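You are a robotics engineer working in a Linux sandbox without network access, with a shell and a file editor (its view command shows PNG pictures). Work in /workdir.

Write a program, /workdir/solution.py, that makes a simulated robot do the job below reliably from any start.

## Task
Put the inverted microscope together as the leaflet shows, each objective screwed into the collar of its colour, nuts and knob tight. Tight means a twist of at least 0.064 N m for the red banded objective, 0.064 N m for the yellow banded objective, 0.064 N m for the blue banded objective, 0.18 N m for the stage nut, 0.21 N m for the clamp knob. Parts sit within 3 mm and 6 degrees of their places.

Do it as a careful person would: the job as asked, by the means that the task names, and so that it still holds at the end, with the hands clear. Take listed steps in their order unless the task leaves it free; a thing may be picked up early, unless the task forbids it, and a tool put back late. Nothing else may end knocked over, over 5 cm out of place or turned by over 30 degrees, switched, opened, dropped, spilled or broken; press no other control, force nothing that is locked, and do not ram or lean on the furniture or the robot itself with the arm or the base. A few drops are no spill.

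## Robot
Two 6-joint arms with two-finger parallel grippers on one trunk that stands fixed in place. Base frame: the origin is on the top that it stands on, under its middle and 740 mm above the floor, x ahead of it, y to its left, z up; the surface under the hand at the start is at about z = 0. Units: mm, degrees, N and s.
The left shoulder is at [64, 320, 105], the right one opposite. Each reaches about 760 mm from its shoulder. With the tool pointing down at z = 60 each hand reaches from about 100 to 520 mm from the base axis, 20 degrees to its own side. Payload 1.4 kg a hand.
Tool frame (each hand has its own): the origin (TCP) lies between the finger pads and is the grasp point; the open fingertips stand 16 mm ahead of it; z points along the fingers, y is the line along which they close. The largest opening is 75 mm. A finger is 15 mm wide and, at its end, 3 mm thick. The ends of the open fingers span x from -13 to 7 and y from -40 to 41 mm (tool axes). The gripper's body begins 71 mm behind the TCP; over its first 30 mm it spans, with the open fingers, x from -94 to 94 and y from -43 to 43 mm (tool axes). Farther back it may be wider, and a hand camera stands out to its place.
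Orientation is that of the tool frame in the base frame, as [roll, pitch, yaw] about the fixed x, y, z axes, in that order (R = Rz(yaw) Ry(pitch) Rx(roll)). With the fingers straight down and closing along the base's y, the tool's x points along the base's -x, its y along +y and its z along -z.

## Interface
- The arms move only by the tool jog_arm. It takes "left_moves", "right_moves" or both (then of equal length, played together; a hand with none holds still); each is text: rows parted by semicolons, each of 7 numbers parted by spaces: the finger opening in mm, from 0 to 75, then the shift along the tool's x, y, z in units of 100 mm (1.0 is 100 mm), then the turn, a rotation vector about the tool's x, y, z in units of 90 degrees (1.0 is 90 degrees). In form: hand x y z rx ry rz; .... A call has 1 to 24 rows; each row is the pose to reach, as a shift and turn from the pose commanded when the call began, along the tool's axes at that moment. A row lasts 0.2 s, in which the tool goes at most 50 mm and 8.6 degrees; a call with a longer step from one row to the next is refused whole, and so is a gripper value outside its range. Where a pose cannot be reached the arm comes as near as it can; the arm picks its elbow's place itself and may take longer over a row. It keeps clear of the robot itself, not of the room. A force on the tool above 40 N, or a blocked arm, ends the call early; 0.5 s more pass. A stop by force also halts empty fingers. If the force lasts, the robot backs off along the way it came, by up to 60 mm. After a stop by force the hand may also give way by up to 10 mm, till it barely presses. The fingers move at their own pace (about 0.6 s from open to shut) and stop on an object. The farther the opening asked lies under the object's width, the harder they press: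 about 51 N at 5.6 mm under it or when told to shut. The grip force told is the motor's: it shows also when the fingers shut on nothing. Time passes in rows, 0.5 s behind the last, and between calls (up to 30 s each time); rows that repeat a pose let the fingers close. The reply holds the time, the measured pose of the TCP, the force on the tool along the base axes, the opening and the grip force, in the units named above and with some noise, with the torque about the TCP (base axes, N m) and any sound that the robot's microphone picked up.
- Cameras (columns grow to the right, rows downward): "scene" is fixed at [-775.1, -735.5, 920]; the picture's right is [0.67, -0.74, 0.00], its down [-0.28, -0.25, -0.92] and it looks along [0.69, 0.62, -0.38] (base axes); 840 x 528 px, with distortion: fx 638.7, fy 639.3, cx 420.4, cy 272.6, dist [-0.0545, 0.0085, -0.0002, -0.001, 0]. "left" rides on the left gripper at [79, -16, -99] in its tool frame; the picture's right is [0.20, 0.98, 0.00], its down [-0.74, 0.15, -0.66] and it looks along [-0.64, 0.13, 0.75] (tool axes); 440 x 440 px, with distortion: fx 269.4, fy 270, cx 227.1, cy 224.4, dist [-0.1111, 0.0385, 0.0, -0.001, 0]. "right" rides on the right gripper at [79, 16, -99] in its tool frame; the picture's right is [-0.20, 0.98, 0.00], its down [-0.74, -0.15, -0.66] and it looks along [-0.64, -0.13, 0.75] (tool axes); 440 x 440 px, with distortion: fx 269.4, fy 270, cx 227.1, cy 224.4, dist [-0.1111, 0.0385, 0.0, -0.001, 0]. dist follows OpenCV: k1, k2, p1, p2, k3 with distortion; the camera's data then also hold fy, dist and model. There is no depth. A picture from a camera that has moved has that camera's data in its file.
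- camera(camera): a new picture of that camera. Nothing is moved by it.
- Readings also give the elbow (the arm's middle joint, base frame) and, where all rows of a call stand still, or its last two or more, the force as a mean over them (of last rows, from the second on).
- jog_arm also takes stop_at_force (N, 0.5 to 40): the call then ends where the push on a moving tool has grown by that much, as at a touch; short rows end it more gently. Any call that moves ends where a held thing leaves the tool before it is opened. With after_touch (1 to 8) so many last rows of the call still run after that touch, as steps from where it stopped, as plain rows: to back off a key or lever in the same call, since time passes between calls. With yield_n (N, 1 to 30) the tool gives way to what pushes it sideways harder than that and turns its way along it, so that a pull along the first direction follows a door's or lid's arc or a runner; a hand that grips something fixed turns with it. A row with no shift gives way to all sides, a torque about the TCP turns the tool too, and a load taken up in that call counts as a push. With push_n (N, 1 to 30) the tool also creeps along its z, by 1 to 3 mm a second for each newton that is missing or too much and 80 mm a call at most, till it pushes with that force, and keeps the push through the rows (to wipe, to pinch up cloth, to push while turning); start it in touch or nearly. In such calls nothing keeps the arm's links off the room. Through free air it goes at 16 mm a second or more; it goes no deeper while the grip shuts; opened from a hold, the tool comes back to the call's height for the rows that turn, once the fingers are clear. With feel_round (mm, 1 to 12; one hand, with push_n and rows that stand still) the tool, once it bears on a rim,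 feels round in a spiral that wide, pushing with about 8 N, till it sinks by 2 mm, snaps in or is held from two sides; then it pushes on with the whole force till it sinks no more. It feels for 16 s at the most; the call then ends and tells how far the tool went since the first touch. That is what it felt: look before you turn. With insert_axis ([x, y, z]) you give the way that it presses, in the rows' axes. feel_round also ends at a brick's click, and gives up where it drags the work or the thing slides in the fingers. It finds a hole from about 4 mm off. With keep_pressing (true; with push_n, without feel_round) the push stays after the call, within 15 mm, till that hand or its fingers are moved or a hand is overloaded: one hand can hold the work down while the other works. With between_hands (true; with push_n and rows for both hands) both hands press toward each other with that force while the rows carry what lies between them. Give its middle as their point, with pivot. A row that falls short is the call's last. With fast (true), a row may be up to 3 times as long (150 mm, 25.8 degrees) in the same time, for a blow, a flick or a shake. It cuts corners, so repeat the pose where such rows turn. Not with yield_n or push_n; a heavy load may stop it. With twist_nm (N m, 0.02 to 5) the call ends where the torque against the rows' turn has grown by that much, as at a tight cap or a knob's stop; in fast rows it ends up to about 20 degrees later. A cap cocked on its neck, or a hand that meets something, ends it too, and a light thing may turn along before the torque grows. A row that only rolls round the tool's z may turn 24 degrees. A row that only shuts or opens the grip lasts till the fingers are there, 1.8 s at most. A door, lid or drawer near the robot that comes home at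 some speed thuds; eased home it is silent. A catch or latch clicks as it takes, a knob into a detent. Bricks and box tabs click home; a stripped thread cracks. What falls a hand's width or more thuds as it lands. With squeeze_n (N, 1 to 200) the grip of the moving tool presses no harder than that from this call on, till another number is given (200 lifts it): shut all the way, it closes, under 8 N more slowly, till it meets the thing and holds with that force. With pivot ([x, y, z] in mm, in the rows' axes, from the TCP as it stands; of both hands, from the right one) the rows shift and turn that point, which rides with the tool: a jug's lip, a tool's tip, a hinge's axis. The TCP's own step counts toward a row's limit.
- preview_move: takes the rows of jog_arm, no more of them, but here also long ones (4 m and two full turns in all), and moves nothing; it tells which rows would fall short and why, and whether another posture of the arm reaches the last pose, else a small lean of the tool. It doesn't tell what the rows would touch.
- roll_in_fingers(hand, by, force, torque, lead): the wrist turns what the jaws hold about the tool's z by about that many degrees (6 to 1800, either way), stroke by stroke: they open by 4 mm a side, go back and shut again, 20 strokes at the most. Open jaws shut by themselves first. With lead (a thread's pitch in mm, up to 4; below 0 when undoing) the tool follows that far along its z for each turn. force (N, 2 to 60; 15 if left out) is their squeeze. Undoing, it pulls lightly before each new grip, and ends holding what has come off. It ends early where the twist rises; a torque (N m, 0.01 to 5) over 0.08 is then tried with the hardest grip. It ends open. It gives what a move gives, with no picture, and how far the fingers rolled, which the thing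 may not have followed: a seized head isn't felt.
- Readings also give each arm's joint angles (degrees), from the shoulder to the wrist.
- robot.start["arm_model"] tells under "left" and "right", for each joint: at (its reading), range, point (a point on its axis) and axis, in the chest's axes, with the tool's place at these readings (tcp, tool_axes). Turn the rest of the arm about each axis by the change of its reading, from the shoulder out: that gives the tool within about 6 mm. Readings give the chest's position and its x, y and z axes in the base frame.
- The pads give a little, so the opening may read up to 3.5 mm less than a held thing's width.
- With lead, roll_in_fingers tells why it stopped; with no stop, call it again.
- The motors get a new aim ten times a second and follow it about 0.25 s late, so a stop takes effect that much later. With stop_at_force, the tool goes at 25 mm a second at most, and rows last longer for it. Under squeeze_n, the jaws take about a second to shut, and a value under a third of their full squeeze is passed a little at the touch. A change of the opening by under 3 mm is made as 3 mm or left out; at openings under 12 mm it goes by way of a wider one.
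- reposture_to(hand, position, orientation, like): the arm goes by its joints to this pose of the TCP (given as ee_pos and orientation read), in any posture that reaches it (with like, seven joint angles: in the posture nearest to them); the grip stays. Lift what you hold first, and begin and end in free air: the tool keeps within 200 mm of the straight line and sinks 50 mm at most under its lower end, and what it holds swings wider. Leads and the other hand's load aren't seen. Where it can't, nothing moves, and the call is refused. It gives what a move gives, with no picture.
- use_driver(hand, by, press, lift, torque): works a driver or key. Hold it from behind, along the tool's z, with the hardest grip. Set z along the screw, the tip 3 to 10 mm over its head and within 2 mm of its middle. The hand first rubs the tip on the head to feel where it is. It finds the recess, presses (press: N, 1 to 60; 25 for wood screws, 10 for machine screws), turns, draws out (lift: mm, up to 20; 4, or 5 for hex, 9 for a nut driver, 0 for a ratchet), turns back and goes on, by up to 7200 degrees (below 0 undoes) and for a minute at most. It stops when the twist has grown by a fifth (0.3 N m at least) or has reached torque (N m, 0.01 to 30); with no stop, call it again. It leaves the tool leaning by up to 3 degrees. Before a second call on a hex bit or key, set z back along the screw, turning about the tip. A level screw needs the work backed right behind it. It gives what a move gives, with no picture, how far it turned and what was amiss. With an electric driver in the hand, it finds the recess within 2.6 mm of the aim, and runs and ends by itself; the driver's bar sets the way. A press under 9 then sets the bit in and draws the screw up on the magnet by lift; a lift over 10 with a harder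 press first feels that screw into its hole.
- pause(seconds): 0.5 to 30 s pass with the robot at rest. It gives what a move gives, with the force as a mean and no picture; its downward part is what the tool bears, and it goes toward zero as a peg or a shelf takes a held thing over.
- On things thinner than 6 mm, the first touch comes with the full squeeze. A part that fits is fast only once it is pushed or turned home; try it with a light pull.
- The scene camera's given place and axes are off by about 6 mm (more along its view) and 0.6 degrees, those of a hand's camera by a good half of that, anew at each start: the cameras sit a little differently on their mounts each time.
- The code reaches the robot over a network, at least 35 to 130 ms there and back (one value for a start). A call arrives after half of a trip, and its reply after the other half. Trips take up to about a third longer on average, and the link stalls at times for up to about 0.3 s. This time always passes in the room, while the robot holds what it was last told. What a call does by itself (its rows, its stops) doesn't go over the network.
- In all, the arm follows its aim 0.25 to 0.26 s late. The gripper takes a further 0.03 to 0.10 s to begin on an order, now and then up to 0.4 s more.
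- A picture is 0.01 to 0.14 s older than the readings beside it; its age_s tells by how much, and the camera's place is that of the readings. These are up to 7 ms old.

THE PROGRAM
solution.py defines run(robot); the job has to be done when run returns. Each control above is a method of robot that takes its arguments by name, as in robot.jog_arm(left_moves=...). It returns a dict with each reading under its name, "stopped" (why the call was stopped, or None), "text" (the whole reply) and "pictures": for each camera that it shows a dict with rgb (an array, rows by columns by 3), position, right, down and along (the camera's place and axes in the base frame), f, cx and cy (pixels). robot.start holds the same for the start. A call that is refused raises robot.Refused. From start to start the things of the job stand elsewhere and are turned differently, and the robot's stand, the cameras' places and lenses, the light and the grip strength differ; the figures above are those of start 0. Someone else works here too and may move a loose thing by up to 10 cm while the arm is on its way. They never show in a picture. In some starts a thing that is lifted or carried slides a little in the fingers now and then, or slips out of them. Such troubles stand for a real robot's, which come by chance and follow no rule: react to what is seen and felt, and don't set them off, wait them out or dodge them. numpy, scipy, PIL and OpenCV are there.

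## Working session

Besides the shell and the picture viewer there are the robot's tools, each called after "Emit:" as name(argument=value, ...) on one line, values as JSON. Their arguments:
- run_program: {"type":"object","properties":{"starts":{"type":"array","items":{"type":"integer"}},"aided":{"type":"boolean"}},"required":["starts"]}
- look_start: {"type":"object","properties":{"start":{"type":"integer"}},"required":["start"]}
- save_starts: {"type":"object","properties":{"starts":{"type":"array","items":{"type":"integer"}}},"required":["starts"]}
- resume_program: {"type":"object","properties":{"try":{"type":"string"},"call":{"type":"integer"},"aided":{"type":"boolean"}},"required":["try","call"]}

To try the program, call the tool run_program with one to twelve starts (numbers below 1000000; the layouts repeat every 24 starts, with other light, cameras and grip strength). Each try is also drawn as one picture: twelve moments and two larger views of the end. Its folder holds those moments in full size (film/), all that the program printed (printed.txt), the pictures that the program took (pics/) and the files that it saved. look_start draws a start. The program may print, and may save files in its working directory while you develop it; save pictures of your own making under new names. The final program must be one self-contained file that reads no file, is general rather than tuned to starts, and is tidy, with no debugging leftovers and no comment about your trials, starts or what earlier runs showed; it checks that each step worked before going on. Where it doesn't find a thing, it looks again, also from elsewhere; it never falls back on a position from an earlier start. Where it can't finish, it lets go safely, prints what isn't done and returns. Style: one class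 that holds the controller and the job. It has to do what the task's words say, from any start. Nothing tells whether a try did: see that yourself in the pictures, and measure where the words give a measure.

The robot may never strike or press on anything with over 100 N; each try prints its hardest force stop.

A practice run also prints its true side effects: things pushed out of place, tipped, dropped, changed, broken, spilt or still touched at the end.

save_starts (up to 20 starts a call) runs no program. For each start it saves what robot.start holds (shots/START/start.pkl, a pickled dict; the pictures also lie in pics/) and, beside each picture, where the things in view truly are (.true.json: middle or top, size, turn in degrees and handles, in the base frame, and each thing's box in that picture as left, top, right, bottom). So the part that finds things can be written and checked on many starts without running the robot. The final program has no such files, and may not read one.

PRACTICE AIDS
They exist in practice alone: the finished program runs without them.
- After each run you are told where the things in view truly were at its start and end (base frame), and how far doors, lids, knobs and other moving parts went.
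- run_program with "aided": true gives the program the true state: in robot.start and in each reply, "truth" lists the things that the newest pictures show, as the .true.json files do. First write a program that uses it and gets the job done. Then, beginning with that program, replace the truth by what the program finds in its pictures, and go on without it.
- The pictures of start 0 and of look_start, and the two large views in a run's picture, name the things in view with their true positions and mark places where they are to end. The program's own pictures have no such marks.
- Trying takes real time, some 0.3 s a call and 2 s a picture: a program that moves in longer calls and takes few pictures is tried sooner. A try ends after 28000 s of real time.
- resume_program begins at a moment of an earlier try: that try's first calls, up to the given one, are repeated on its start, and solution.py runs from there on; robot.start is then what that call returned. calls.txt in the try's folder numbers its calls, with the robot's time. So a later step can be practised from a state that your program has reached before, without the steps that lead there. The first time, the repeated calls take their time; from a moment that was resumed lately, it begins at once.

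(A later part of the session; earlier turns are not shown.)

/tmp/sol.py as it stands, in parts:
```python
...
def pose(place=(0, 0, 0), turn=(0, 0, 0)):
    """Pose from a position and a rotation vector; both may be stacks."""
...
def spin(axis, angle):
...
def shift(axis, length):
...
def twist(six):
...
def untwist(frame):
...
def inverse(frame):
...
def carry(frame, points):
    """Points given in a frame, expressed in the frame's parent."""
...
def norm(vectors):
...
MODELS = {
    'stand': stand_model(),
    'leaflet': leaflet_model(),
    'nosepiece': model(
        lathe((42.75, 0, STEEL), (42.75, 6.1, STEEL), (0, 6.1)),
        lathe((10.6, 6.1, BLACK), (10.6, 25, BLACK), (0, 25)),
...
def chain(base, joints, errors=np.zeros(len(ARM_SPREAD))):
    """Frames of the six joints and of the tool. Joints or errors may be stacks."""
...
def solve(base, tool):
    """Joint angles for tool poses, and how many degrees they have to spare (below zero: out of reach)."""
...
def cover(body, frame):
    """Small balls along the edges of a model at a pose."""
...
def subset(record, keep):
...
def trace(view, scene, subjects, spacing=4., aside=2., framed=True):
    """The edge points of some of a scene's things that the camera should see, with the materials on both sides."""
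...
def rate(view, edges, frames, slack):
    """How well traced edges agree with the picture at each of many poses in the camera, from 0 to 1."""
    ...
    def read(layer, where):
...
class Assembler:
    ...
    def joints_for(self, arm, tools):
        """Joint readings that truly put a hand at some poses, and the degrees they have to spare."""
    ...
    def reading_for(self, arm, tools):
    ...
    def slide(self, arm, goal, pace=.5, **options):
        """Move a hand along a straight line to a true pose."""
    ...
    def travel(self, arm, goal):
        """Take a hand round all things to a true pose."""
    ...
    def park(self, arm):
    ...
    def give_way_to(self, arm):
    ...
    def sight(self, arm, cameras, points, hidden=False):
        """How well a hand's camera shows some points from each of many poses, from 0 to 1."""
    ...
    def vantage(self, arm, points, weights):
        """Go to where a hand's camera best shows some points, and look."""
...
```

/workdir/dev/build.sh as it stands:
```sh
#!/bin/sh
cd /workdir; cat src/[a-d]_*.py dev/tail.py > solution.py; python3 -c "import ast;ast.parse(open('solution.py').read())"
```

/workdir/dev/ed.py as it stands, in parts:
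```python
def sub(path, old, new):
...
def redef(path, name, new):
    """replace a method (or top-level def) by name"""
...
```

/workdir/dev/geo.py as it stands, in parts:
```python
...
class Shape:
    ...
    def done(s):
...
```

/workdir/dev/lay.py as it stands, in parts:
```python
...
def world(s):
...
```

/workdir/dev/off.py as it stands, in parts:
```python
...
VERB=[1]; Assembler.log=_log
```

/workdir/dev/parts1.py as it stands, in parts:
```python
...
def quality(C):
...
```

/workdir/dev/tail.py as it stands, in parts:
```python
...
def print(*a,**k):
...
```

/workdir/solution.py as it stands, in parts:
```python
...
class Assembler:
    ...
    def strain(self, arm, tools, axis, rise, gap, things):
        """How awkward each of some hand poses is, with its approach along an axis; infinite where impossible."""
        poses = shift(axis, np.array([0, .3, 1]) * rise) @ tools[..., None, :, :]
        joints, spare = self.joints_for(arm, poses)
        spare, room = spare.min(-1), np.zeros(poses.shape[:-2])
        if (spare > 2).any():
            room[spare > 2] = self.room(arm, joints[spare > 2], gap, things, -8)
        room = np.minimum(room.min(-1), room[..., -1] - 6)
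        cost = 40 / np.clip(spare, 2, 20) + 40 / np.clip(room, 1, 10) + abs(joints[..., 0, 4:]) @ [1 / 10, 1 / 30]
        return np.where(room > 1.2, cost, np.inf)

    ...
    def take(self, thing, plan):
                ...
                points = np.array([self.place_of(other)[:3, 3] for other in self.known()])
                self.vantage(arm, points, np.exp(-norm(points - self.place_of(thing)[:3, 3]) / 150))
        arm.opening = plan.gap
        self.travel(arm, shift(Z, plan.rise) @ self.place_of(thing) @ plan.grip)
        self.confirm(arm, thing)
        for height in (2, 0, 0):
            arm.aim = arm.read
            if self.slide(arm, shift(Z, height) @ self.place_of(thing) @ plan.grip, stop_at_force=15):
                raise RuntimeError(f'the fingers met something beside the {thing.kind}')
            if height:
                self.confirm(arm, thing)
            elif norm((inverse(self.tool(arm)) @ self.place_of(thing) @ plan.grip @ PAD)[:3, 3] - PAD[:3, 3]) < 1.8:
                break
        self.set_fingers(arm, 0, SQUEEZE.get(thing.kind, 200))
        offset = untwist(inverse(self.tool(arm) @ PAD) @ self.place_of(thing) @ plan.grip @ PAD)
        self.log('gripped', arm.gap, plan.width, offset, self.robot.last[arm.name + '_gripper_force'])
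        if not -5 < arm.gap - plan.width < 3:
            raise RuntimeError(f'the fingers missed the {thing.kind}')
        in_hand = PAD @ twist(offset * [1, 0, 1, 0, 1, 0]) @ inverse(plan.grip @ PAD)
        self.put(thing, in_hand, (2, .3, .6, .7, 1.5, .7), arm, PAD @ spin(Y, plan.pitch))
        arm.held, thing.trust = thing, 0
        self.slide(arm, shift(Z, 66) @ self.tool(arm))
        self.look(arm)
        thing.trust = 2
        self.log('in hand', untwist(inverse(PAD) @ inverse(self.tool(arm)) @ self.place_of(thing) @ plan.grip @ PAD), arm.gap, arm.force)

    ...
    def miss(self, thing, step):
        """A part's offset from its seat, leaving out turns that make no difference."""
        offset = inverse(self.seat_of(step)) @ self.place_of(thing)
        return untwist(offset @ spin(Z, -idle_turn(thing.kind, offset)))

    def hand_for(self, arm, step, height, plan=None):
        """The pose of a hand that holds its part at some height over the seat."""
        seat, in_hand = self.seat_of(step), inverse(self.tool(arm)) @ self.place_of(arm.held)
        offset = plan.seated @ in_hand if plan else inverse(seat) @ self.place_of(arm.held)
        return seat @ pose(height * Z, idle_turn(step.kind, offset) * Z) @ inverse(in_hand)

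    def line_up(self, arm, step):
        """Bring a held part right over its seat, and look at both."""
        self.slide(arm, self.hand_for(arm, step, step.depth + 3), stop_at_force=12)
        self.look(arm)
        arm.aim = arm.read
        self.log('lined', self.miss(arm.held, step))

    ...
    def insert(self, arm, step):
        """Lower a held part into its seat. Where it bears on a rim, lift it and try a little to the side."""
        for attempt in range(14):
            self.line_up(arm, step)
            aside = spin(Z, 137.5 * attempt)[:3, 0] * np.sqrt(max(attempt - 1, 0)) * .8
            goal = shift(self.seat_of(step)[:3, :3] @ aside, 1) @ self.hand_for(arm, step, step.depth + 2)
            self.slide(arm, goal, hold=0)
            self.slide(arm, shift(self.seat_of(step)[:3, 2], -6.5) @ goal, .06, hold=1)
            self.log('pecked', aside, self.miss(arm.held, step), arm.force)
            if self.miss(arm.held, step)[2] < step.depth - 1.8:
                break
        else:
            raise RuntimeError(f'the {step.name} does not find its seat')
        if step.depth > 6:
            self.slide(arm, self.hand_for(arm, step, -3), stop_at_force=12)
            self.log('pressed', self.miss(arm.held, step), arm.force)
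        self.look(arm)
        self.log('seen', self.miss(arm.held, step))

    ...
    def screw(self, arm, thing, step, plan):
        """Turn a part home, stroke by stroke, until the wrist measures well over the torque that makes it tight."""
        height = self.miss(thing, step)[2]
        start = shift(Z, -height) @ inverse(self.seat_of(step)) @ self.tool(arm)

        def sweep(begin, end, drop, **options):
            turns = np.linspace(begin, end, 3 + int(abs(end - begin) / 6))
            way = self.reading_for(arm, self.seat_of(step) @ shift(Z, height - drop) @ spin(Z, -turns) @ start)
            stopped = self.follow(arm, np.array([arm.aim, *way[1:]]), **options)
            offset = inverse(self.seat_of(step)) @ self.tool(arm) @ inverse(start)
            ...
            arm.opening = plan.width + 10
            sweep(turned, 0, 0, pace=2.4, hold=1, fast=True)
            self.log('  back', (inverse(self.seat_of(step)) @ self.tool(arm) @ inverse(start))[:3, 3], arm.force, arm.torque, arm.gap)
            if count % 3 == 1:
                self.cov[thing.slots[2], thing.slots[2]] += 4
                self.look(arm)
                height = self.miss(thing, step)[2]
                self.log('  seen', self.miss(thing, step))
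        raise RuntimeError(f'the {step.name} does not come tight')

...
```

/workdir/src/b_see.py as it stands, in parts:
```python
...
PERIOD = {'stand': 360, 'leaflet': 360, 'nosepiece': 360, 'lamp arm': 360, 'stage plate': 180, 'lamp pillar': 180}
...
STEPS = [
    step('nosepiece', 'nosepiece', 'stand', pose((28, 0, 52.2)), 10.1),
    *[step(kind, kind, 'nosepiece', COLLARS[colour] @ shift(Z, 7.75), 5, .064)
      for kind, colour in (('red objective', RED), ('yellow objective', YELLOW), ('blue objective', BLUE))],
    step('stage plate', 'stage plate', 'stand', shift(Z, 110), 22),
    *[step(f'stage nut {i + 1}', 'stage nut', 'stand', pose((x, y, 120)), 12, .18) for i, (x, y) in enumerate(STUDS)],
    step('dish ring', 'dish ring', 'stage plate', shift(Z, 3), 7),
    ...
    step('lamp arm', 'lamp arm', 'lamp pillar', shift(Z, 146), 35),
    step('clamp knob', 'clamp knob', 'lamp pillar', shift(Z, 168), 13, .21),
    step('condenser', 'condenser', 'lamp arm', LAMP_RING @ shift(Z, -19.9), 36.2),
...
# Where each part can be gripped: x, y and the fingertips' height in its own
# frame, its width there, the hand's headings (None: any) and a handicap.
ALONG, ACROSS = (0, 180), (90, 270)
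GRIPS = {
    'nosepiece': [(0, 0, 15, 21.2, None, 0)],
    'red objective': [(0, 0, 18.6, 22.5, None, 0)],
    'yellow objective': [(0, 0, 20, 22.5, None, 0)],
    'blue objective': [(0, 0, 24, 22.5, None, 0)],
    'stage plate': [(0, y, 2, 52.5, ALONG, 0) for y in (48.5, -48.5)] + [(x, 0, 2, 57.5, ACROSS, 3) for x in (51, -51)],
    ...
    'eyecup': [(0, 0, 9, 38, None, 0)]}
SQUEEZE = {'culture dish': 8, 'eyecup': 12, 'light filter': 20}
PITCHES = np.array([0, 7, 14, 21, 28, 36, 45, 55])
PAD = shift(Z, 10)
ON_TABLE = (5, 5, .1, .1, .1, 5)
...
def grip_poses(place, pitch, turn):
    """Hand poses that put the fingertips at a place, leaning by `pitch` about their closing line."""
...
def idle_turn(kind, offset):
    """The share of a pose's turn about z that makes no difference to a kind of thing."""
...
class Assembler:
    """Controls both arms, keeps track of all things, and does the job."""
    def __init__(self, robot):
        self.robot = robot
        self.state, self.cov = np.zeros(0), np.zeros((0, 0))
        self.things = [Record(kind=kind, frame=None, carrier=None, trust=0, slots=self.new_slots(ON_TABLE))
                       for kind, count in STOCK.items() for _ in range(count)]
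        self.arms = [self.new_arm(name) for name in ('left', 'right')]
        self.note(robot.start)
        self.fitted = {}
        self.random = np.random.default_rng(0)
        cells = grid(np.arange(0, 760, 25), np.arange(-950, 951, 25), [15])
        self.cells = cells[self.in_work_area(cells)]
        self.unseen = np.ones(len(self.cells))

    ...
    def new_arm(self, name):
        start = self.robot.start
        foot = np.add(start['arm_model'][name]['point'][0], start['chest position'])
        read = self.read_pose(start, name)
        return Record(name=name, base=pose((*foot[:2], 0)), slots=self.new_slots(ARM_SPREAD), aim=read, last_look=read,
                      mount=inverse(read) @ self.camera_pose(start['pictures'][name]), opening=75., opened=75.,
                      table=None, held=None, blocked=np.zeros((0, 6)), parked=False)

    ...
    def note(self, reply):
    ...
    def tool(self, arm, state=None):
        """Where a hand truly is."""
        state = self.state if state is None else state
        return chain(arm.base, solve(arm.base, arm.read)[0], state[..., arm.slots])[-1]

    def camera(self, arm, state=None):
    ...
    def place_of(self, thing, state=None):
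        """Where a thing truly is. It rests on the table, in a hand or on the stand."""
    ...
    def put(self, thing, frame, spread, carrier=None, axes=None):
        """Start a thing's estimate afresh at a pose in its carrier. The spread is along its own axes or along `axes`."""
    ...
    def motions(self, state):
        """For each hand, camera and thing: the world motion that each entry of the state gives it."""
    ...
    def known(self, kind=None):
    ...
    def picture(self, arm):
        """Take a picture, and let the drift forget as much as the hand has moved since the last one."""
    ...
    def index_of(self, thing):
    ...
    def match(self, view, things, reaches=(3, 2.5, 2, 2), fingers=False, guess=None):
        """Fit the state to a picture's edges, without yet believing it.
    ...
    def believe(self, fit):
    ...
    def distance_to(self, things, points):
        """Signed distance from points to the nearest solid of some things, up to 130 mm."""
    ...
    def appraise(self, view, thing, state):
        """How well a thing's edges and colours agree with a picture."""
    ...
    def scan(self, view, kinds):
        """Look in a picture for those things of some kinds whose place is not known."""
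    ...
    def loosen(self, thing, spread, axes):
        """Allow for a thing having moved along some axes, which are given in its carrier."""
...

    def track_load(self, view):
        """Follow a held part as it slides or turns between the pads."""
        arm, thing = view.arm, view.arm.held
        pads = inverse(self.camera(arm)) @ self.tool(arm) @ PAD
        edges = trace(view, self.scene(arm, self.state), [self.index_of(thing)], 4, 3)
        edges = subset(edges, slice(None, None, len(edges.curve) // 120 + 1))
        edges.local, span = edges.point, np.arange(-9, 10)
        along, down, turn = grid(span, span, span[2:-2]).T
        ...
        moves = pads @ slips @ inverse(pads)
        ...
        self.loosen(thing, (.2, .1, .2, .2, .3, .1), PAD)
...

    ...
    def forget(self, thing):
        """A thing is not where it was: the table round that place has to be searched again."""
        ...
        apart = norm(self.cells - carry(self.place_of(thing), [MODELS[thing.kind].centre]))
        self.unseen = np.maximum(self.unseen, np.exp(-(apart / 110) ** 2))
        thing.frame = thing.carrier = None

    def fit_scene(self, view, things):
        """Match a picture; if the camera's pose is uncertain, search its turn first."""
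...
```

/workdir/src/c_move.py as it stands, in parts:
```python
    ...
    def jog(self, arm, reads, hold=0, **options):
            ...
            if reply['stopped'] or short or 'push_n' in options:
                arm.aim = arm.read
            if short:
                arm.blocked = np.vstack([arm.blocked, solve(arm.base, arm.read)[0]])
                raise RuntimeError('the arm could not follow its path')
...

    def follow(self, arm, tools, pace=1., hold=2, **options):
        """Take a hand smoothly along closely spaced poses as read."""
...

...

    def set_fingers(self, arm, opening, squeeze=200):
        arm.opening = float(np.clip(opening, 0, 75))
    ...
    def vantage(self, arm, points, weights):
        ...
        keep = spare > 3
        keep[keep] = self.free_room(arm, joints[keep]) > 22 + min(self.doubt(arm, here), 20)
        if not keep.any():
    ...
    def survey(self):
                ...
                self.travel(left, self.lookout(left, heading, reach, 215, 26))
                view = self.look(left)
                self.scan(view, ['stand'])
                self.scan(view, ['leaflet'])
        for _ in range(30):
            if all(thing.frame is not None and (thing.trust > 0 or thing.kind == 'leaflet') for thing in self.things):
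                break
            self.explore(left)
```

```bash
cd /workdir; cat > src/d_job.py <<'EOF'

    # ------------------------------------------------------------ choosing grips

    def strain(self, arm, tools, axis, rise, gap, things):
        """How awkward each of some hand poses is, with its approach along an axis; infinite where impossible."""
        poses = shift(axis, np.array([0, .3, 1]) * rise) @ tools[..., None, :, :]
        joints, spare = self.joints_for(arm, poses)
        spare, room = spare.min(-1), np.zeros(poses.shape[:-2])
        if (spare > 2).any():
            room[spare > 2] = self.room(arm, joints[spare > 2], gap, things, -8)
        room = np.minimum(room.min(-1), room[..., -1] - 6)
        cost = 40 / np.clip(spare, 2, 20) + 40 / np.clip(room, 1, 10) + abs(joints[..., 0, 4:]) @ [1 / 10, 1 / 30]
        return np.where(room > 1.2, cost + 12 * (arm.name == 'right'), np.inf)

    def others(self, thing):
        return [other for other in self.known() if other is not thing]

    def plan(self, thing, start, seat, depth):
        """The best arm and grip to take a part from one pose to another. The cost is infinite if there is none."""
        others, period, top = self.others(thing), PERIOD.get(thing.kind), 2 * MODELS[thing.kind].centre[2]
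        seats = seat @ spin(Z, np.arange(0, 360, period or 15))
        plans = []
        for arm in self.arms:
            for x, y, tip, width, turns, handicap in GRIPS[thing.kind]:
                grips = grip_poses((x, y, tip), PITCHES[:, None], np.array(turns))
                rise, gap = max(66, top + 15 - tip), min(width + 16, 75)
                taking = self.strain(arm, start @ grips, start[:3, 2], rise, gap, others)
                tools = seats @ grips[:, :None if period else 1, None]
                giving = self.strain(arm, tools, seat[:3, 2], depth + 16, min(width + 10, 75), others)
                cost = taking[..., None] + giving + PITCHES[:, None, None] / 7 + handicap
                pitch, turn, which = np.unravel_index(cost.argmin(), cost.shape)
                plans.append(Record(cost=cost.min(), arm=arm, grip=grips[pitch, turn], width=width, gap=gap, rise=rise,
                                    seated=inverse(seat) @ tools[pitch, turn if period else 0, which], pitch=PITCHES[pitch]))
        return min(plans, key=lambda plan: plan.cost)

    def plan_strokes(self, thing):
        """The arm and grip for turning a screwed part, and the longest stroke that they allow."""
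        x, y, tip, width, turns, _ = GRIPS[thing.kind][0]
        grips, place = grip_poses((x, y, tip), PITCHES[:, None], np.array(turns)), self.place_of(thing)
        plans = []
        for arm in self.arms:
            strain = self.strain(arm, place @ grips, Z, 25, width + 10, self.others(thing))
            sweeps = np.array([np.roll(strain, k, -1) for k in range(15)])
            cost = np.maximum.accumulate(sweeps, 0) + (400 / (np.arange(15) - .9).clip(.1))[:, None, None] + PITCHES[:, None] / 7
            count, pitch, turn = np.unravel_index(cost.argmin(), cost.shape)
            plans.append(Record(cost=cost.min(), arm=arm, grip=grips[pitch, turn], width=width, gap=width + 10, rise=25,
                                stroke=15 * count, pitch=PITCHES[pitch]))
        return min(plans, key=lambda plan: plan.cost)

    def free_spots(self, thing):
        """Upright poses for a part on free table in front of the left arm, the roomiest first."""
        heading, reach, turn = self.random.uniform((-80, 200, 0), (80, 430, 360), (500, 3)).T
        spots = self.arms[0].base @ spin(Z, heading) @ shift(X, reach) @ spin(Z, turn) @ pose(-MODELS[thing.kind].centre * [1, 1, 0])
        room = self.distance_to(self.others(thing), carry(spots, cover(MODELS[thing.kind], np.eye(4))[:, :3])).min(1)
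        return spots[np.argsort(-room)[:min((room > 25).sum(), 50)]]

    # ------------------------------------------------------------ picking up

    def confirm(self, arm, thing):
        """Look at a thing again, and give it up if it is not where it was."""
        before = self.place_of(thing)
        merit = self.look(arm).merit.get(id(thing), .5)
        if merit < .45 and thing.frame is not None and thing.trust < 2:
            self.forget(thing)
        if norm((self.place_of(thing) - before)[:3, 3]) > 12:
            raise RuntimeError(f'the {thing.kind} has been moved')

    def reach_for(self, thing, plan):
        """Put the open fingers round a part."""
        arm = plan.arm
        self.give_way_to(arm)
        for _ in range(4):
            if self.doubt(arm, self.place_of(thing) @ plan.grip, thing) > 4:
                points = np.array([self.place_of(other)[:3, 3] for other in self.known()])
                self.vantage(arm, points, np.exp(-norm(points - self.place_of(thing)[:3, 3]) / 150))
        arm.opening = plan.gap
        self.travel(arm, self.place_of(thing) @ shift(Z, plan.rise) @ plan.grip)
        arm.way_out = self.place_of(thing)[:3, 2]
        for height in (2, 0, 0):
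            if height or norm(self.pad_offset(thing, plan)[:3]) > 1.6:
                if height:
                    self.confirm(arm, thing)
                arm.aim = arm.read
                if self.slide(arm, self.place_of(thing) @ shift(Z, height) @ plan.grip, stop_at_force=15):
                    raise RuntimeError(f'the fingers met something beside the {thing.kind}')
                if height:
                    self.confirm(arm, thing)

    def pad_offset(self, thing, plan):
        """From the pads to where they should be on a part."""
        return untwist(inverse(self.tool(plan.arm) @ PAD) @ self.place_of(thing) @ plan.grip @ PAD)

    def take(self, thing, plan):
        arm = plan.arm
        self.log('plan', thing.kind, arm.name, 'cost', plan.cost, 'pitch', plan.pitch, 'width', plan.width, self.joints_for(arm, self.place_of(thing) @ plan.grip)[0].round())
        self.reach_for(thing, plan)
        self.set_fingers(arm, 0, SQUEEZE.get(thing.kind, 200))
        offset = self.pad_offset(thing, plan)
        self.log('gripped', arm.gap, plan.width, offset, self.robot.last[arm.name + '_gripper_force'])
        if not -5 < arm.gap - plan.width < 3:
            raise RuntimeError(f'the fingers missed the {thing.kind}')
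        in_hand = PAD @ twist(offset * [1, 0, 1, 0, 1, 0]) @ inverse(plan.grip @ PAD)
        self.put(thing, in_hand, (2, .3, .6, .7, 1.5, .7), arm, PAD @ spin(Y, plan.pitch))
        arm.held, arm.width, thing.trust = thing, plan.width, 0
        self.back_off(arm, plan.rise)
        self.look(arm)
        thing.trust = 2
        self.log('in hand', self.pad_offset(thing, plan), arm.gap, arm.force)

    # ------------------------------------------------------------ putting on

    def seat_of(self, step):
        return self.place_of(self.fitted[step.host]) @ step.seat if step.host else step.seat

    def miss(self, thing, step):
        """A part's offset from its seat, leaving out turns that make no difference."""
        offset = inverse(self.seat_of(step)) @ self.place_of(thing)
        return untwist(offset @ spin(Z, -idle_turn(thing.kind, offset)))

    def hand_for(self, arm, step, height, plan=None):
        """The pose of a hand that holds its part at some height over the seat."""
        seat, in_hand = self.seat_of(step), inverse(self.tool(arm)) @ self.place_of(arm.held)
        offset = plan.seated @ in_hand if plan else inverse(seat) @ self.place_of(arm.held)
        return seat @ pose(height * Z, idle_turn(step.kind, offset) * Z) @ inverse(in_hand)

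    def line_up(self, arm, step):
        """Bring a held part right over its seat, and look at both."""
        self.slide(arm, self.hand_for(arm, step, step.depth + 3), stop_at_force=15)
        self.look(arm)
        arm.aim = arm.read
        self.log('lined', self.miss(arm.held, step))

    def insert(self, arm, step):
        """Lower a held part into its seat. Where it bears on a rim, lift it and try a little to the side."""
        thing = arm.held
        for attempt in range(14):
            self.line_up(arm, step)
            seat = self.seat_of(step)
            aside = seat[:3, :3] @ spin(Z, 137.5 * attempt)[:3, 0] * np.sqrt(max(attempt - 1, 0)) * .8
            goal = pose(aside) @ self.hand_for(arm, step, step.depth + 2)
            self.slide(arm, goal, hold=0)
            self.slide(arm, shift(seat[:3, 2], -6.5) @ goal, .06, hold=1)
            self.log('pecked', aside, self.miss(thing, step), arm.force)
            if self.miss(thing, step)[2] < step.depth - 1.8 and self.press_home(arm, step):
                return
            self.back_off(arm, step.depth + 3 - self.miss(thing, step)[2])
        raise RuntimeError(f'the {step.name} does not find its seat')

    def press_home(self, arm, step):
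        """Push a part that has entered its seat, harder each time, until it is seen to be down."""
        for force in (10, 18, 28):
            if self.miss(arm.held, step)[2] > step.rest + .5 or force > 10:
                self.slide(arm, self.hand_for(arm, step, step.rest - force / 3.5), stop_at_force=force)
            self.log('pressed', self.miss(arm.held, step), arm.force)
            self.look(arm)
            miss = self.miss(arm.held, step)
            self.log('seen', miss)
            if miss[2] < step.rest + 1.7:
                return True
        return False

    def place(self, thing, step, plan):
        """Carry a held part to its seat or to a spot on the table, and let go of it there."""
        arm = plan.arm
        self.travel(arm, self.hand_for(arm, step, step.depth + 16, plan))
        self.look(arm)
        arm.aim, arm.way_out = arm.read, self.seat_of(step)[:3, 2]
        self.log('CK', step.name, 'brought')
        if step.host:
            self.insert(arm, step)
            host = self.fitted[step.host]
            self.put(thing, inverse(self.place_of(host)) @ self.place_of(thing), (.7, .7, .8, .6, .6, .6), host)
        else:
            self.line_up(arm, step)
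            self.slide(arm, self.hand_for(arm, step, -2.5), .06)
            self.put(thing, step.seat @ pose(self.miss(thing, step)[:3] * [1, 1, 0]), ON_TABLE)
        arm.held = None
        self.let_go(arm, plan.width, max(step.depth + 16, 25))
        self.inspect(arm, thing, step)

    def let_go(self, arm, width, rise):
        self.slide(arm, self.tool(arm), hold=0)
        self.set_fingers(arm, width + 10)
        self.back_off(arm, rise)

    def inspect(self, arm, thing, step):
        """Look whether a part that was let go rests where it should."""
        view = self.look(arm, thing)
        miss = self.miss(thing, step)
        self.log('inspected', miss, view.merit.get(id(thing)))
        if view.merit.get(id(thing), .5) < .3:
            self.forget(thing)
            raise RuntimeError(f'the {step.name} has left its seat')
        if step.host and (norm(miss[:2]) > 2.5 or miss[2] > step.rest + 2.2 or norm(miss[3:]) > 5):
            raise RuntimeError(f'the {step.name} does not sit well')

    # ------------------------------------------------------------ screwing

    def screw(self, thing, step):
        """Turn a part home, stroke by stroke, until the wrist measures well over the torque that makes it tight."""
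        plan = self.plan_strokes(thing)
        self.log('strokes', plan.arm.name, plan.cost, 'pitch', plan.pitch, 'stroke', plan.stroke)
        if not np.isfinite(plan.cost):
            raise RuntimeError(f'there is no room to turn the {step.name}')
        arm = plan.arm
        self.reach_for(thing, plan)
        height = self.miss(thing, step)[2]
        start = spin(Z, idle_turn(step.kind, inverse(self.seat_of(step)) @ self.place_of(thing))) @ plan.grip

        def sweep(begin, end, drop, **options):
            turns = np.linspace(begin, end, 3 + int(abs(end - begin) / 6))
            way = self.reading_for(arm, self.seat_of(step) @ shift(Z, height - drop) @ spin(Z, -turns) @ start)
            stopped = self.follow(arm, np.array([arm.aim, *way[1:]]), **options)
            offset = inverse(self.seat_of(step)) @ self.tool(arm) @ inverse(start)
            return stopped, (60 - idle_turn(step.kind, offset)) % 360 - 60

        total = 0
        for count in range(int(600 * step.rest / step.lead / plan.stroke) + 5):
            arm.opening, far = plan.width - 4, height > 1.2 + step.lead * plan.stroke / 360
            stopped, turned = sweep(0, plan.stroke - 12, 1, pace=2 if far else 1.2, hold=0, fast=bool(far),
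                                    twist_nm=.6 * step.twist + (.15 if far else .05))
            total += turned
            self.log('stroke', count, round(total), height, (inverse(self.seat_of(step)) @ self.tool(arm) @ inverse(start))[:3, 3], arm.force, arm.torque[2], arm.gap)
            if arm.gap < plan.width - 3.3:
                raise RuntimeError(f'the fingers missed the {step.name}')
            if stopped:
                arm.opening, nudge = 0, 1.2 + 14 * step.twist
                for angle in np.arange(turned, min(turned + 11 * nudge, plan.stroke), nudge):
                    turned = sweep(angle, angle + nudge, 0, hold=2)[1]
                    self.log('   tighten', turned, arm.torque)
                    if arm.torque[2] > 1.3 * step.twist + .16:
                        self.log('CK', step.name, 'tight')
                        self.let_go(arm, plan.width, 25)
                        return self.inspect(arm, thing, Record(**{**vars(step), 'rest': -.6}))
            drop = min(step.lead * turned / 360, max(height, 0))
            height -= drop
            thing.frame = thing.frame @ shift(Z, -drop)
            arm.opening = plan.width + 10
            sweep(turned, 0, 0, pace=2.4, hold=1, fast=True)
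            if count % 3 == 2:
                self.loosen(thing, (.2, .2, 1, .2, .2, 0), thing.frame)
                self.look(arm)
                arm.aim, height = arm.read, self.miss(thing, step)[2]
                self.log('  seen', self.miss(thing, step))
        raise RuntimeError(f'the {step.name} does not come tight')

    # ------------------------------------------------------------ the whole job

    def relay(self, thing, step):
        """Move a part to a spot on the table from which it can be fitted with one grip."""
        spots, here = self.free_spots(thing), self.place_of(thing)
        onward = np.array([self.plan(thing, spot, self.seat_of(step), step.depth).cost for spot in spots])
        plans = {i: self.plan(thing, here, spots[i], 0) for i in np.argsort(onward)[:16]}
        best = min(plans, key=lambda i: plans[i].cost + 2 * onward[i], default=None)
        if best is None or not np.isfinite(plans[best].cost + onward[best]):
            raise RuntimeError(f'no grip takes the {step.name} to its seat')
        self.log('relay', untwist(spots[best]), onward[best])
        self.take(thing, plans[best])
        self.place(thing, job_step(step.name, step.kind, None, spots[best], 0), plans[best])

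    def fit(self, step):
        """Do one step of the leaflet, going on from wherever its part is now."""
        def candidates():
            return [thing for thing in self.known(step.kind) if not any(thing is done for done in self.fitted.values())]

        for count in range(25):
            if candidates() and self.known('stand') and (count > 4 or all(thing.frame is not None for thing in self.things)):
                break
            self.explore()
        if not candidates():
            raise RuntimeError(f'the {step.name} cannot be found')
        thing = max(candidates(), key=lambda thing: (thing.carrier is not None, thing.trust))
        miss = self.miss(thing, step)
        if not (thing.carrier is not None and norm(miss[:2]) < 2.5 and miss[2] < step.rest + 2.2 and norm(miss[3:]) < 5):
            plan = self.plan(thing, self.place_of(thing), self.seat_of(step), step.depth)
            if plan.cost > 75:
                self.relay(thing, step)
                self.log('CK', step.name, 'relayed')
                plan = self.plan(thing, self.place_of(thing), self.seat_of(step), step.depth)
            if not np.isfinite(plan.cost):
                raise RuntimeError(f'no grip takes the {step.name} to its seat')
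            self.take(thing, plan)
            self.place(thing, step, plan)
        if step.twist:
            self.log('CK', step.name, 'on thread')
            self.screw(thing, step)
        self.fitted[step.name] = thing
        self.log('CK', step.name, 'done')

    def set_down(self, arm):
        """Put a held part on the nearest free spot that its grip allows."""
        thing = arm.held
        spots, grip = self.free_spots(thing), inverse(self.place_of(thing)) @ self.tool(arm)
        cost = self.strain(arm, spots @ grip, Z, 25, arm.width + 10, self.others(thing))
        if not np.isfinite(cost).any():
            raise RuntimeError(f'there is no place to put the {thing.kind} down')
        spot = spots[np.argmin(cost + norm(spots[:, :3, 3] - self.tool(arm)[:3, 3]) / 30)]
        self.place(thing, job_step(thing.kind, thing.kind, None, spot, 0), Record(arm=arm, width=arm.width, seated=grip))

    def recover(self):
        """Get both hands empty and into free air."""
        self.note(self.robot.pause(seconds=1))
        for arm in self.arms:
            arm.aim = arm.read
            self.check_load(arm)
            if not arm.held and not arm.parked:
                self.set_fingers(arm, max(arm.opening, arm.gap + 10 * (arm.opening < arm.gap)))
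            if arm.way_out is not None:
                self.back_off(arm, 30)
            if arm.held:
                self.set_down(arm)

    def persist(self, action, *arguments, tries=6):
        """Do something, recovering from mishaps between tries. Tells whether it was done."""
        for attempt in range(tries):
            try:
                if attempt:
                    self.recover()
                action(*arguments)
                return True
            except (RuntimeError, self.robot.Refused) as trouble:
                self.log('CK', 'TROUBLE', trouble)
                print(f'Trouble: {trouble}.')
        return False

    def withdraw(self):
        for arm in self.arms:
            self.park(arm)

    def assemble(self):
        if self.fitted or self.persist(self.survey):
            for step in STEPS:
                if step.name not in self.fitted and not self.persist(self.fit, step):
                    break
        self.persist(self.recover, tries=2)
        self.persist(self.withdraw)
        undone = [step.name for step in STEPS if step.name not in self.fitted]
        print('Not done: ' + ', '.join(undone) + '.' if undone else 'The microscope is put together.')


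def run(robot):
    Assembler(robot).assemble()
EOF
cd dev; python3 - <<'EOF'
from ed import *
redef('b','step','''
def job_step(name, kind, host, seat, depth, twist=0., lead=1., rest=0.):
    """A part, what it goes on, its final pose there, and how far it slides on.

    A screwed part also has the torque that makes it tight, its lead, and the height at which its thread takes.
    """
    return Record(name=name, kind=kind, host=host, seat=seat, depth=depth, twist=twist, lead=lead, rest=rest)
''')
p='/workdir/src/b_see.py'; s=open(p).read()
import re
s=re.sub(r"(?<![\w_])step\(","job_step(",s)
s=s.replace("shift(Z, 7.75), 5, .064)","shift(Z, 7.75), 5, .064, .75, 2.3)").replace("12, .18)","12, .18, 1, 6)").replace("13, .21)","13, .21, 1, 6)")
a=s.index("GRIPS = {"); b=s.index("SQUEEZE =")
s=s[:a]+s[a:b].replace("None","ROUND")+s[b:]
s=s.replace("ALONG, ACROSS = (0, 180), (90, 270)","ALONG, ACROSS, ROUND = (0, 180), (90, 270), range(0, 360, 15)").replace("the hand's headings (None: any)","the hand's headings")
open(p,'w').write(s)
sub('b',"table=None, held=None,","table=None, held=None, way_out=None,")
sub('b',"""        state = self.state if state is None else state
        own = thing.frame""","""        if thing.frame is None:
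            raise RuntimeError(f'the {thing.kind} is not where it was')
        state = self.state if state is None else state
        own = thing.frame""")
redef('b','track_load','''
    def track(self, view, thing, axes, spread, loosen=True):
        """Follow a thing that may have moved along some axes, which are given in its carrier."""
        scene, index = self.scene(view.arm, self.state), self.index_of(thing)
        edges = trace(view, scene, [index], 4, 3)
        edges = subset(edges, slice(None, None, len(edges.curve) // 120 + 1))
        edges.local, about = edges.point, scene[index][1] @ inverse(thing.frame) @ axes
        spread = spread * np.repeat([1, min(1, 25 / MODELS[thing.kind].radius)], 3)
        draws = self.random.normal(size=(4000, 6)) * np.linspace(0, 1.5, 4000)[:, None]
        moves = about @ twist(draws * spread) @ inverse(about)
        rating = rate(view, edges, moves, 2) / (1 + norm(draws) / 25) if len(edges.curve) > 8 else np.zeros(1)
        self.loosen(thing, .07 * spread, axes)
        if rating.max() > 1.12 * rating[0]:
            self.log('slip', thing.kind, (draws * spread)[rating.argmax()], rating.max(), rating[0])
            self.loosen(thing, loosen * .7 * spread, axes)
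            self.believe(self.match(view, [thing], guess=moves[rating.argmax()]))
''')
redef('b','look','''
    def look(self, arm, released=None):
        """Take a picture and update everything in it. Things that are plainly not where they were are sought anew."""
        view = self.picture(arm)
        if arm.held:
            self.track(view, arm.held, PAD, (3, .3, 4, .7, 5, .5), arm.held.trust > 0)
        things = [thing for thing in self.known() if thing.kind != 'leaflet']
        if released:
            self.believe(self.fit_scene(view, [thing for thing in things if thing is not released]))
            self.track(view, released, released.frame, (3, 3, 3, 4, 4, 2))
        first = fit = self.match(view, [released]) if released else self.fit_scene(view, things)
        doubted = [id(thing) for thing in things if fit.quality.get(id(thing), 0) < .35 and fit.extent.get(id(thing))]
        if doubted:
            fit = self.fit_scene(view, [thing for thing in things if id(thing) not in doubted and not released])
        self.believe(fit)
        view.merit = {id(thing): np.sqrt(self.appraise(view, thing, self.state) * first.quality[id(thing)])
                      for thing in things if first.extent.get(id(thing), 0) > 12}
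        self.log('look', view, arm.name, f'{fit.agreed:.0f}/{fit.expected:.0f} s{fit.surprise:.0f}', [(t.kind, view.merit[id(t)]) for t in things if id(t) in view.merit])
        for thing in things:
            merit = view.merit.get(id(thing), .5)
            thing.trust = max(min(thing.trust + int(merit > .6) - int(merit < .42) - int(merit < .2), 2), -1)
            if thing.trust < 0 and thing.carrier is None:
                self.forget(thing)
        if any(thing.frame is None for thing in self.things):
            self.scan(view, ['stand'])
            self.scan(view, ['leaflet'])
            if self.known('stand') and self.known('leaflet') or self.searching:
                self.scan(view, list(GRIPS))
                self.unseen *= 1 - .85 * self.sight(arm, self.camera(arm), self.cells, True)
        return view
''')
sub('b',"self.unseen = np.maximum(self.unseen, np.exp(-(apart / 110) ** 2))","self.unseen = np.maximum(self.unseen, .02 + np.exp(-(apart / 110) ** 2))")
sub('b',"        self.unseen = np.ones(len(self.cells))","        self.unseen, self.searching = np.ones(len(self.cells)), False")
sub('c',"""            if short:
""","""            if self.check_load(arm):
                raise RuntimeError('a part slipped out of the fingers')
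            if short:
""")
sub('c',"""    def follow(self,""","""    def check_load(self, arm):
        \"\"\"Tell whether a hand has lost its load; that then has to be found again.\"\"\"
        lost = arm.held and arm.gap < arm.width - 6
        if lost:
            self.forget(arm.held)
            arm.held = None
        return lost

    def follow(self,""")
sub('c',"""    def set_fingers(""","""    def back_off(self, arm, length):
        \"\"\"Leave a part or a seat the way the hand came, as far as the arm reaches.\"\"\"
        goals = shift(arm.way_out, np.linspace(0, length, 12)) @ self.tool(arm)
        reached = np.cumprod(self.joints_for(arm, goals)[1] > -1).sum()
        self.slide(arm, goals[max(reached - 1, 0)], hold=1)

    def set_fingers(""")
sub('c',"""        arm.aim = arm.read
        for leg in legs:""","""        arm.aim, arm.way_out = arm.read, None
        for leg in legs:""")
redef('c','doubt','''
    def doubt(self, arm, tool, thing=None):
        """Spread of a hand's true place at a pose, as seen from a thing if one is given."""
        errors = self.state[arm.slots] + .01 * np.eye(len(arm.slots) + 1, len(arm.slots), -1)
        tips = chain(arm.base, solve(arm.base, tool)[0], errors)[-1][:, :3, 3]
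        slope = np.zeros((3, len(self.state)))
        slope[:, arm.slots] = (tips[1:] - tips[0]).T / .01
        if thing:
            motion = self.motions(self.state)[id(thing)]
            slope -= motion[:3] + np.cross(motion[3:].T, tips[0]).T
        return np.sqrt(np.trace(slope @ self.cov @ slope.T))
''')
sub('c',"min(self.doubt(arm, here), 20)","min(self.doubt(arm, arm.read), 20)")
redef('c','explore','''
    def explore(self):
        """Look at what is left unsearched of the table, and again at things that were seen only once."""
        arm, lost = self.arms[0], any(thing.frame is None for thing in self.things)
        unsure = [carry(self.place_of(thing), [MODELS[thing.kind].centre])[0] for thing in self.known()
                  if thing.trust < 1 and thing.carrier is None and thing.kind != 'leaflet']
        stand = self.known('stand')
        centre = self.place_of(stand[0])[:3, 3] if stand else arm.base[:3, 3] + 250 * X
        weights = self.unseen * np.exp(-(norm(self.cells - centre) / 480) ** 4) * (self.distance_to(self.known(), self.cells) > 0)
        self.searching = True
        self.give_way_to(arm)
        self.vantage(arm, np.vstack([self.cells, *unsure]), np.r_[weights * lost, [8] * len(unsure)])
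''')
sub('c',"""                view = self.look(left)
                self.scan(view, ['stand'])
                self.scan(view, ['leaflet'])
""","""                self.look(left)
""")
sub('c',"            self.explore(left)\n","""            self.explore()
        if not self.known('stand'):
            raise RuntimeError('the stand cannot be found')
        self.fitted['stand'] = self.known('stand')[0]
        self.log('CK', 'survey')
""")
EOF
cd ..; dev/build.sh; cat > dev/t6.py <<'EOF'
from lay import *
VERB[0]=0
for s in map(int,sys.argv[1:]):
    A=world(s); A.fitted['stand']=A.known('stand')[0]; out=[]
    for step in STEPS:
        c=[t for t in A.known(step.kind) if t.carrier is None]; nm=step.name.split()[0][:4] if 'obj' in step.name else step.kind.split()[-1][:4]
        if c:
            th=c[0]; p=A.plan(th,A.place_of(th),A.seat_of(step),step.depth)
            if p.cost>40: out.append(f"{nm}:{p.arm.name[0]}{p.pitch}/{p.cost:.0f}")
            if p.cost>75:
                t=time.time(); A.take=lambda th,p: out.append(f'relay {p.arm.name[0]}{p.pitch}/{p.cost:.0f}'); A.place=lambda th,st,p: A.put(th,st.seat,ON_TABLE)
                try:
                    A.relay(th,step); p=A.plan(th,A.place_of(th),A.seat_of(step),step.depth); out.append(f"{untwist(A.place_of(th))[[0,1,5]].round()} {p.arm.name[0]}{p.pitch}/{p.cost:.0f} {time.time()-t:.0f}s")
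                except RuntimeError as e: out.append('***FAIL')
        else: th=[t for t in A.things if t.kind==step.kind and t.frame is None][0]
        A.put(th,step.seat,ON_TABLE,A.fitted[step.host]); A.fitted[step.name]=th
        if step.twist: p=A.plan_strokes(th); out.append(f'<{p.arm.name[0]}{p.pitch},{p.stroke}>')
    print(s,' '.join(out),flush=True)
EOF
time (python3 dev/t6.py 0 1 2 3 4 5 6 7 8 9 > /tmp/o1 & python3 dev/t6.py 10 11 12 13 14 15 16 17 18 19 > /tmp/o2; wait); cat /tmp/o1 /tmp/o2
```

```text
0 <l14,210> <l7,210> <l7,180> <l21,135> <l14,150> arm:l0/inf ***FAIL <l45,90>
1 <l14,210> <l7,210> <l7,180> <l28,135> <l14,150> arm:l0/inf ***FAIL <l45,90>
2 <l14,210> <l7,210> <l14,210> <l14,150> <l14,135> arm:l0/inf relay l45/26 [211. 708.  71.] l45/38 2s <l45,90>
3 <l14,210> <l7,210> <l0,180> <l21,135> <l21,105> arm:l0/inf ***FAIL <l55,90>
4 <l7,210> <l7,210> <l0,165> <l14,135> <r55,60> arm:r45/55 <l45,75> cond:l45/42
5 <l14,210> <l7,210> <l0,180> <l21,135> <l21,120> arm:l0/inf ***FAIL <l45,90>
6 <l14,210> <l7,210> <l0,180> <l14,150> <l14,90> pill:r45/57 arm:r45/54 <r55,75>
7 <l14,210> <l7,210> <l0,165> <l14,135> <l21,105> arm:l0/inf ***FAIL <l45,75>
8 <l14,210> <l7,195> <l0,195> <l21,150> <l14,105> arm:r45/67 <l55,75>
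9 <l14,210> <l7,210> <l7,180> <l14,135> <l21,120> pill:l0/inf relay l55/31 [ 298.   -8. -167.] l36/24 5s arm:l0/inf relay r36/57 [ 422.  144. -132.] r45/50 3s <r55,90>
10 <l14,210> <l7,210> <l14,210> <l21,135> <l14,135> arm:l0/inf ***FAIL <l45,90>
11 <l7,210> <l7,210> <l0,165> <l14,135> <l14,105> arm:r45/69 <l45,75>
12 <l14,210> <l7,210> <l7,180> <l14,135> <l14,135> arm:l0/inf ***FAIL <l45,75>
13 <l14,210> <l7,210> <l0,165> <l21,135> <l14,135> dish:l45/61 arm:l0/inf ***FAIL <l45,90>
14 <l14,210> <l7,210> <l14,210> <l21,135> <l14,150> arm:l0/inf ***FAIL <l45,90>
15 <l14,210> <l7,210> <l0,165> <l28,135> <l14,135> arm:l0/inf ***FAIL <l45,90>
16 <l21,210> <l7,210> <l0,180> <l21,150> <l14,120> pill:l0/inf relay l36/25 [ 250.   23. -165.] l28/22 5s arm:l0/inf ***FAIL <l45,75>
17 <l14,210> <l7,210> <l0,165> <l14,135> <l21,105> arm:l0/inf ***FAIL <r55,90>
18 <l14,210> <l7,210> <l7,180> <l21,135> <l14,150> arm:l0/inf ***FAIL <l45,90>
19 <l14,210> <l7,210> <l7,180> <l21,135> <l14,150> arm:l0/inf ***FAIL <l45,90>
real	0m51.186s
user	1m36.928s
sys	0m1.032s
```

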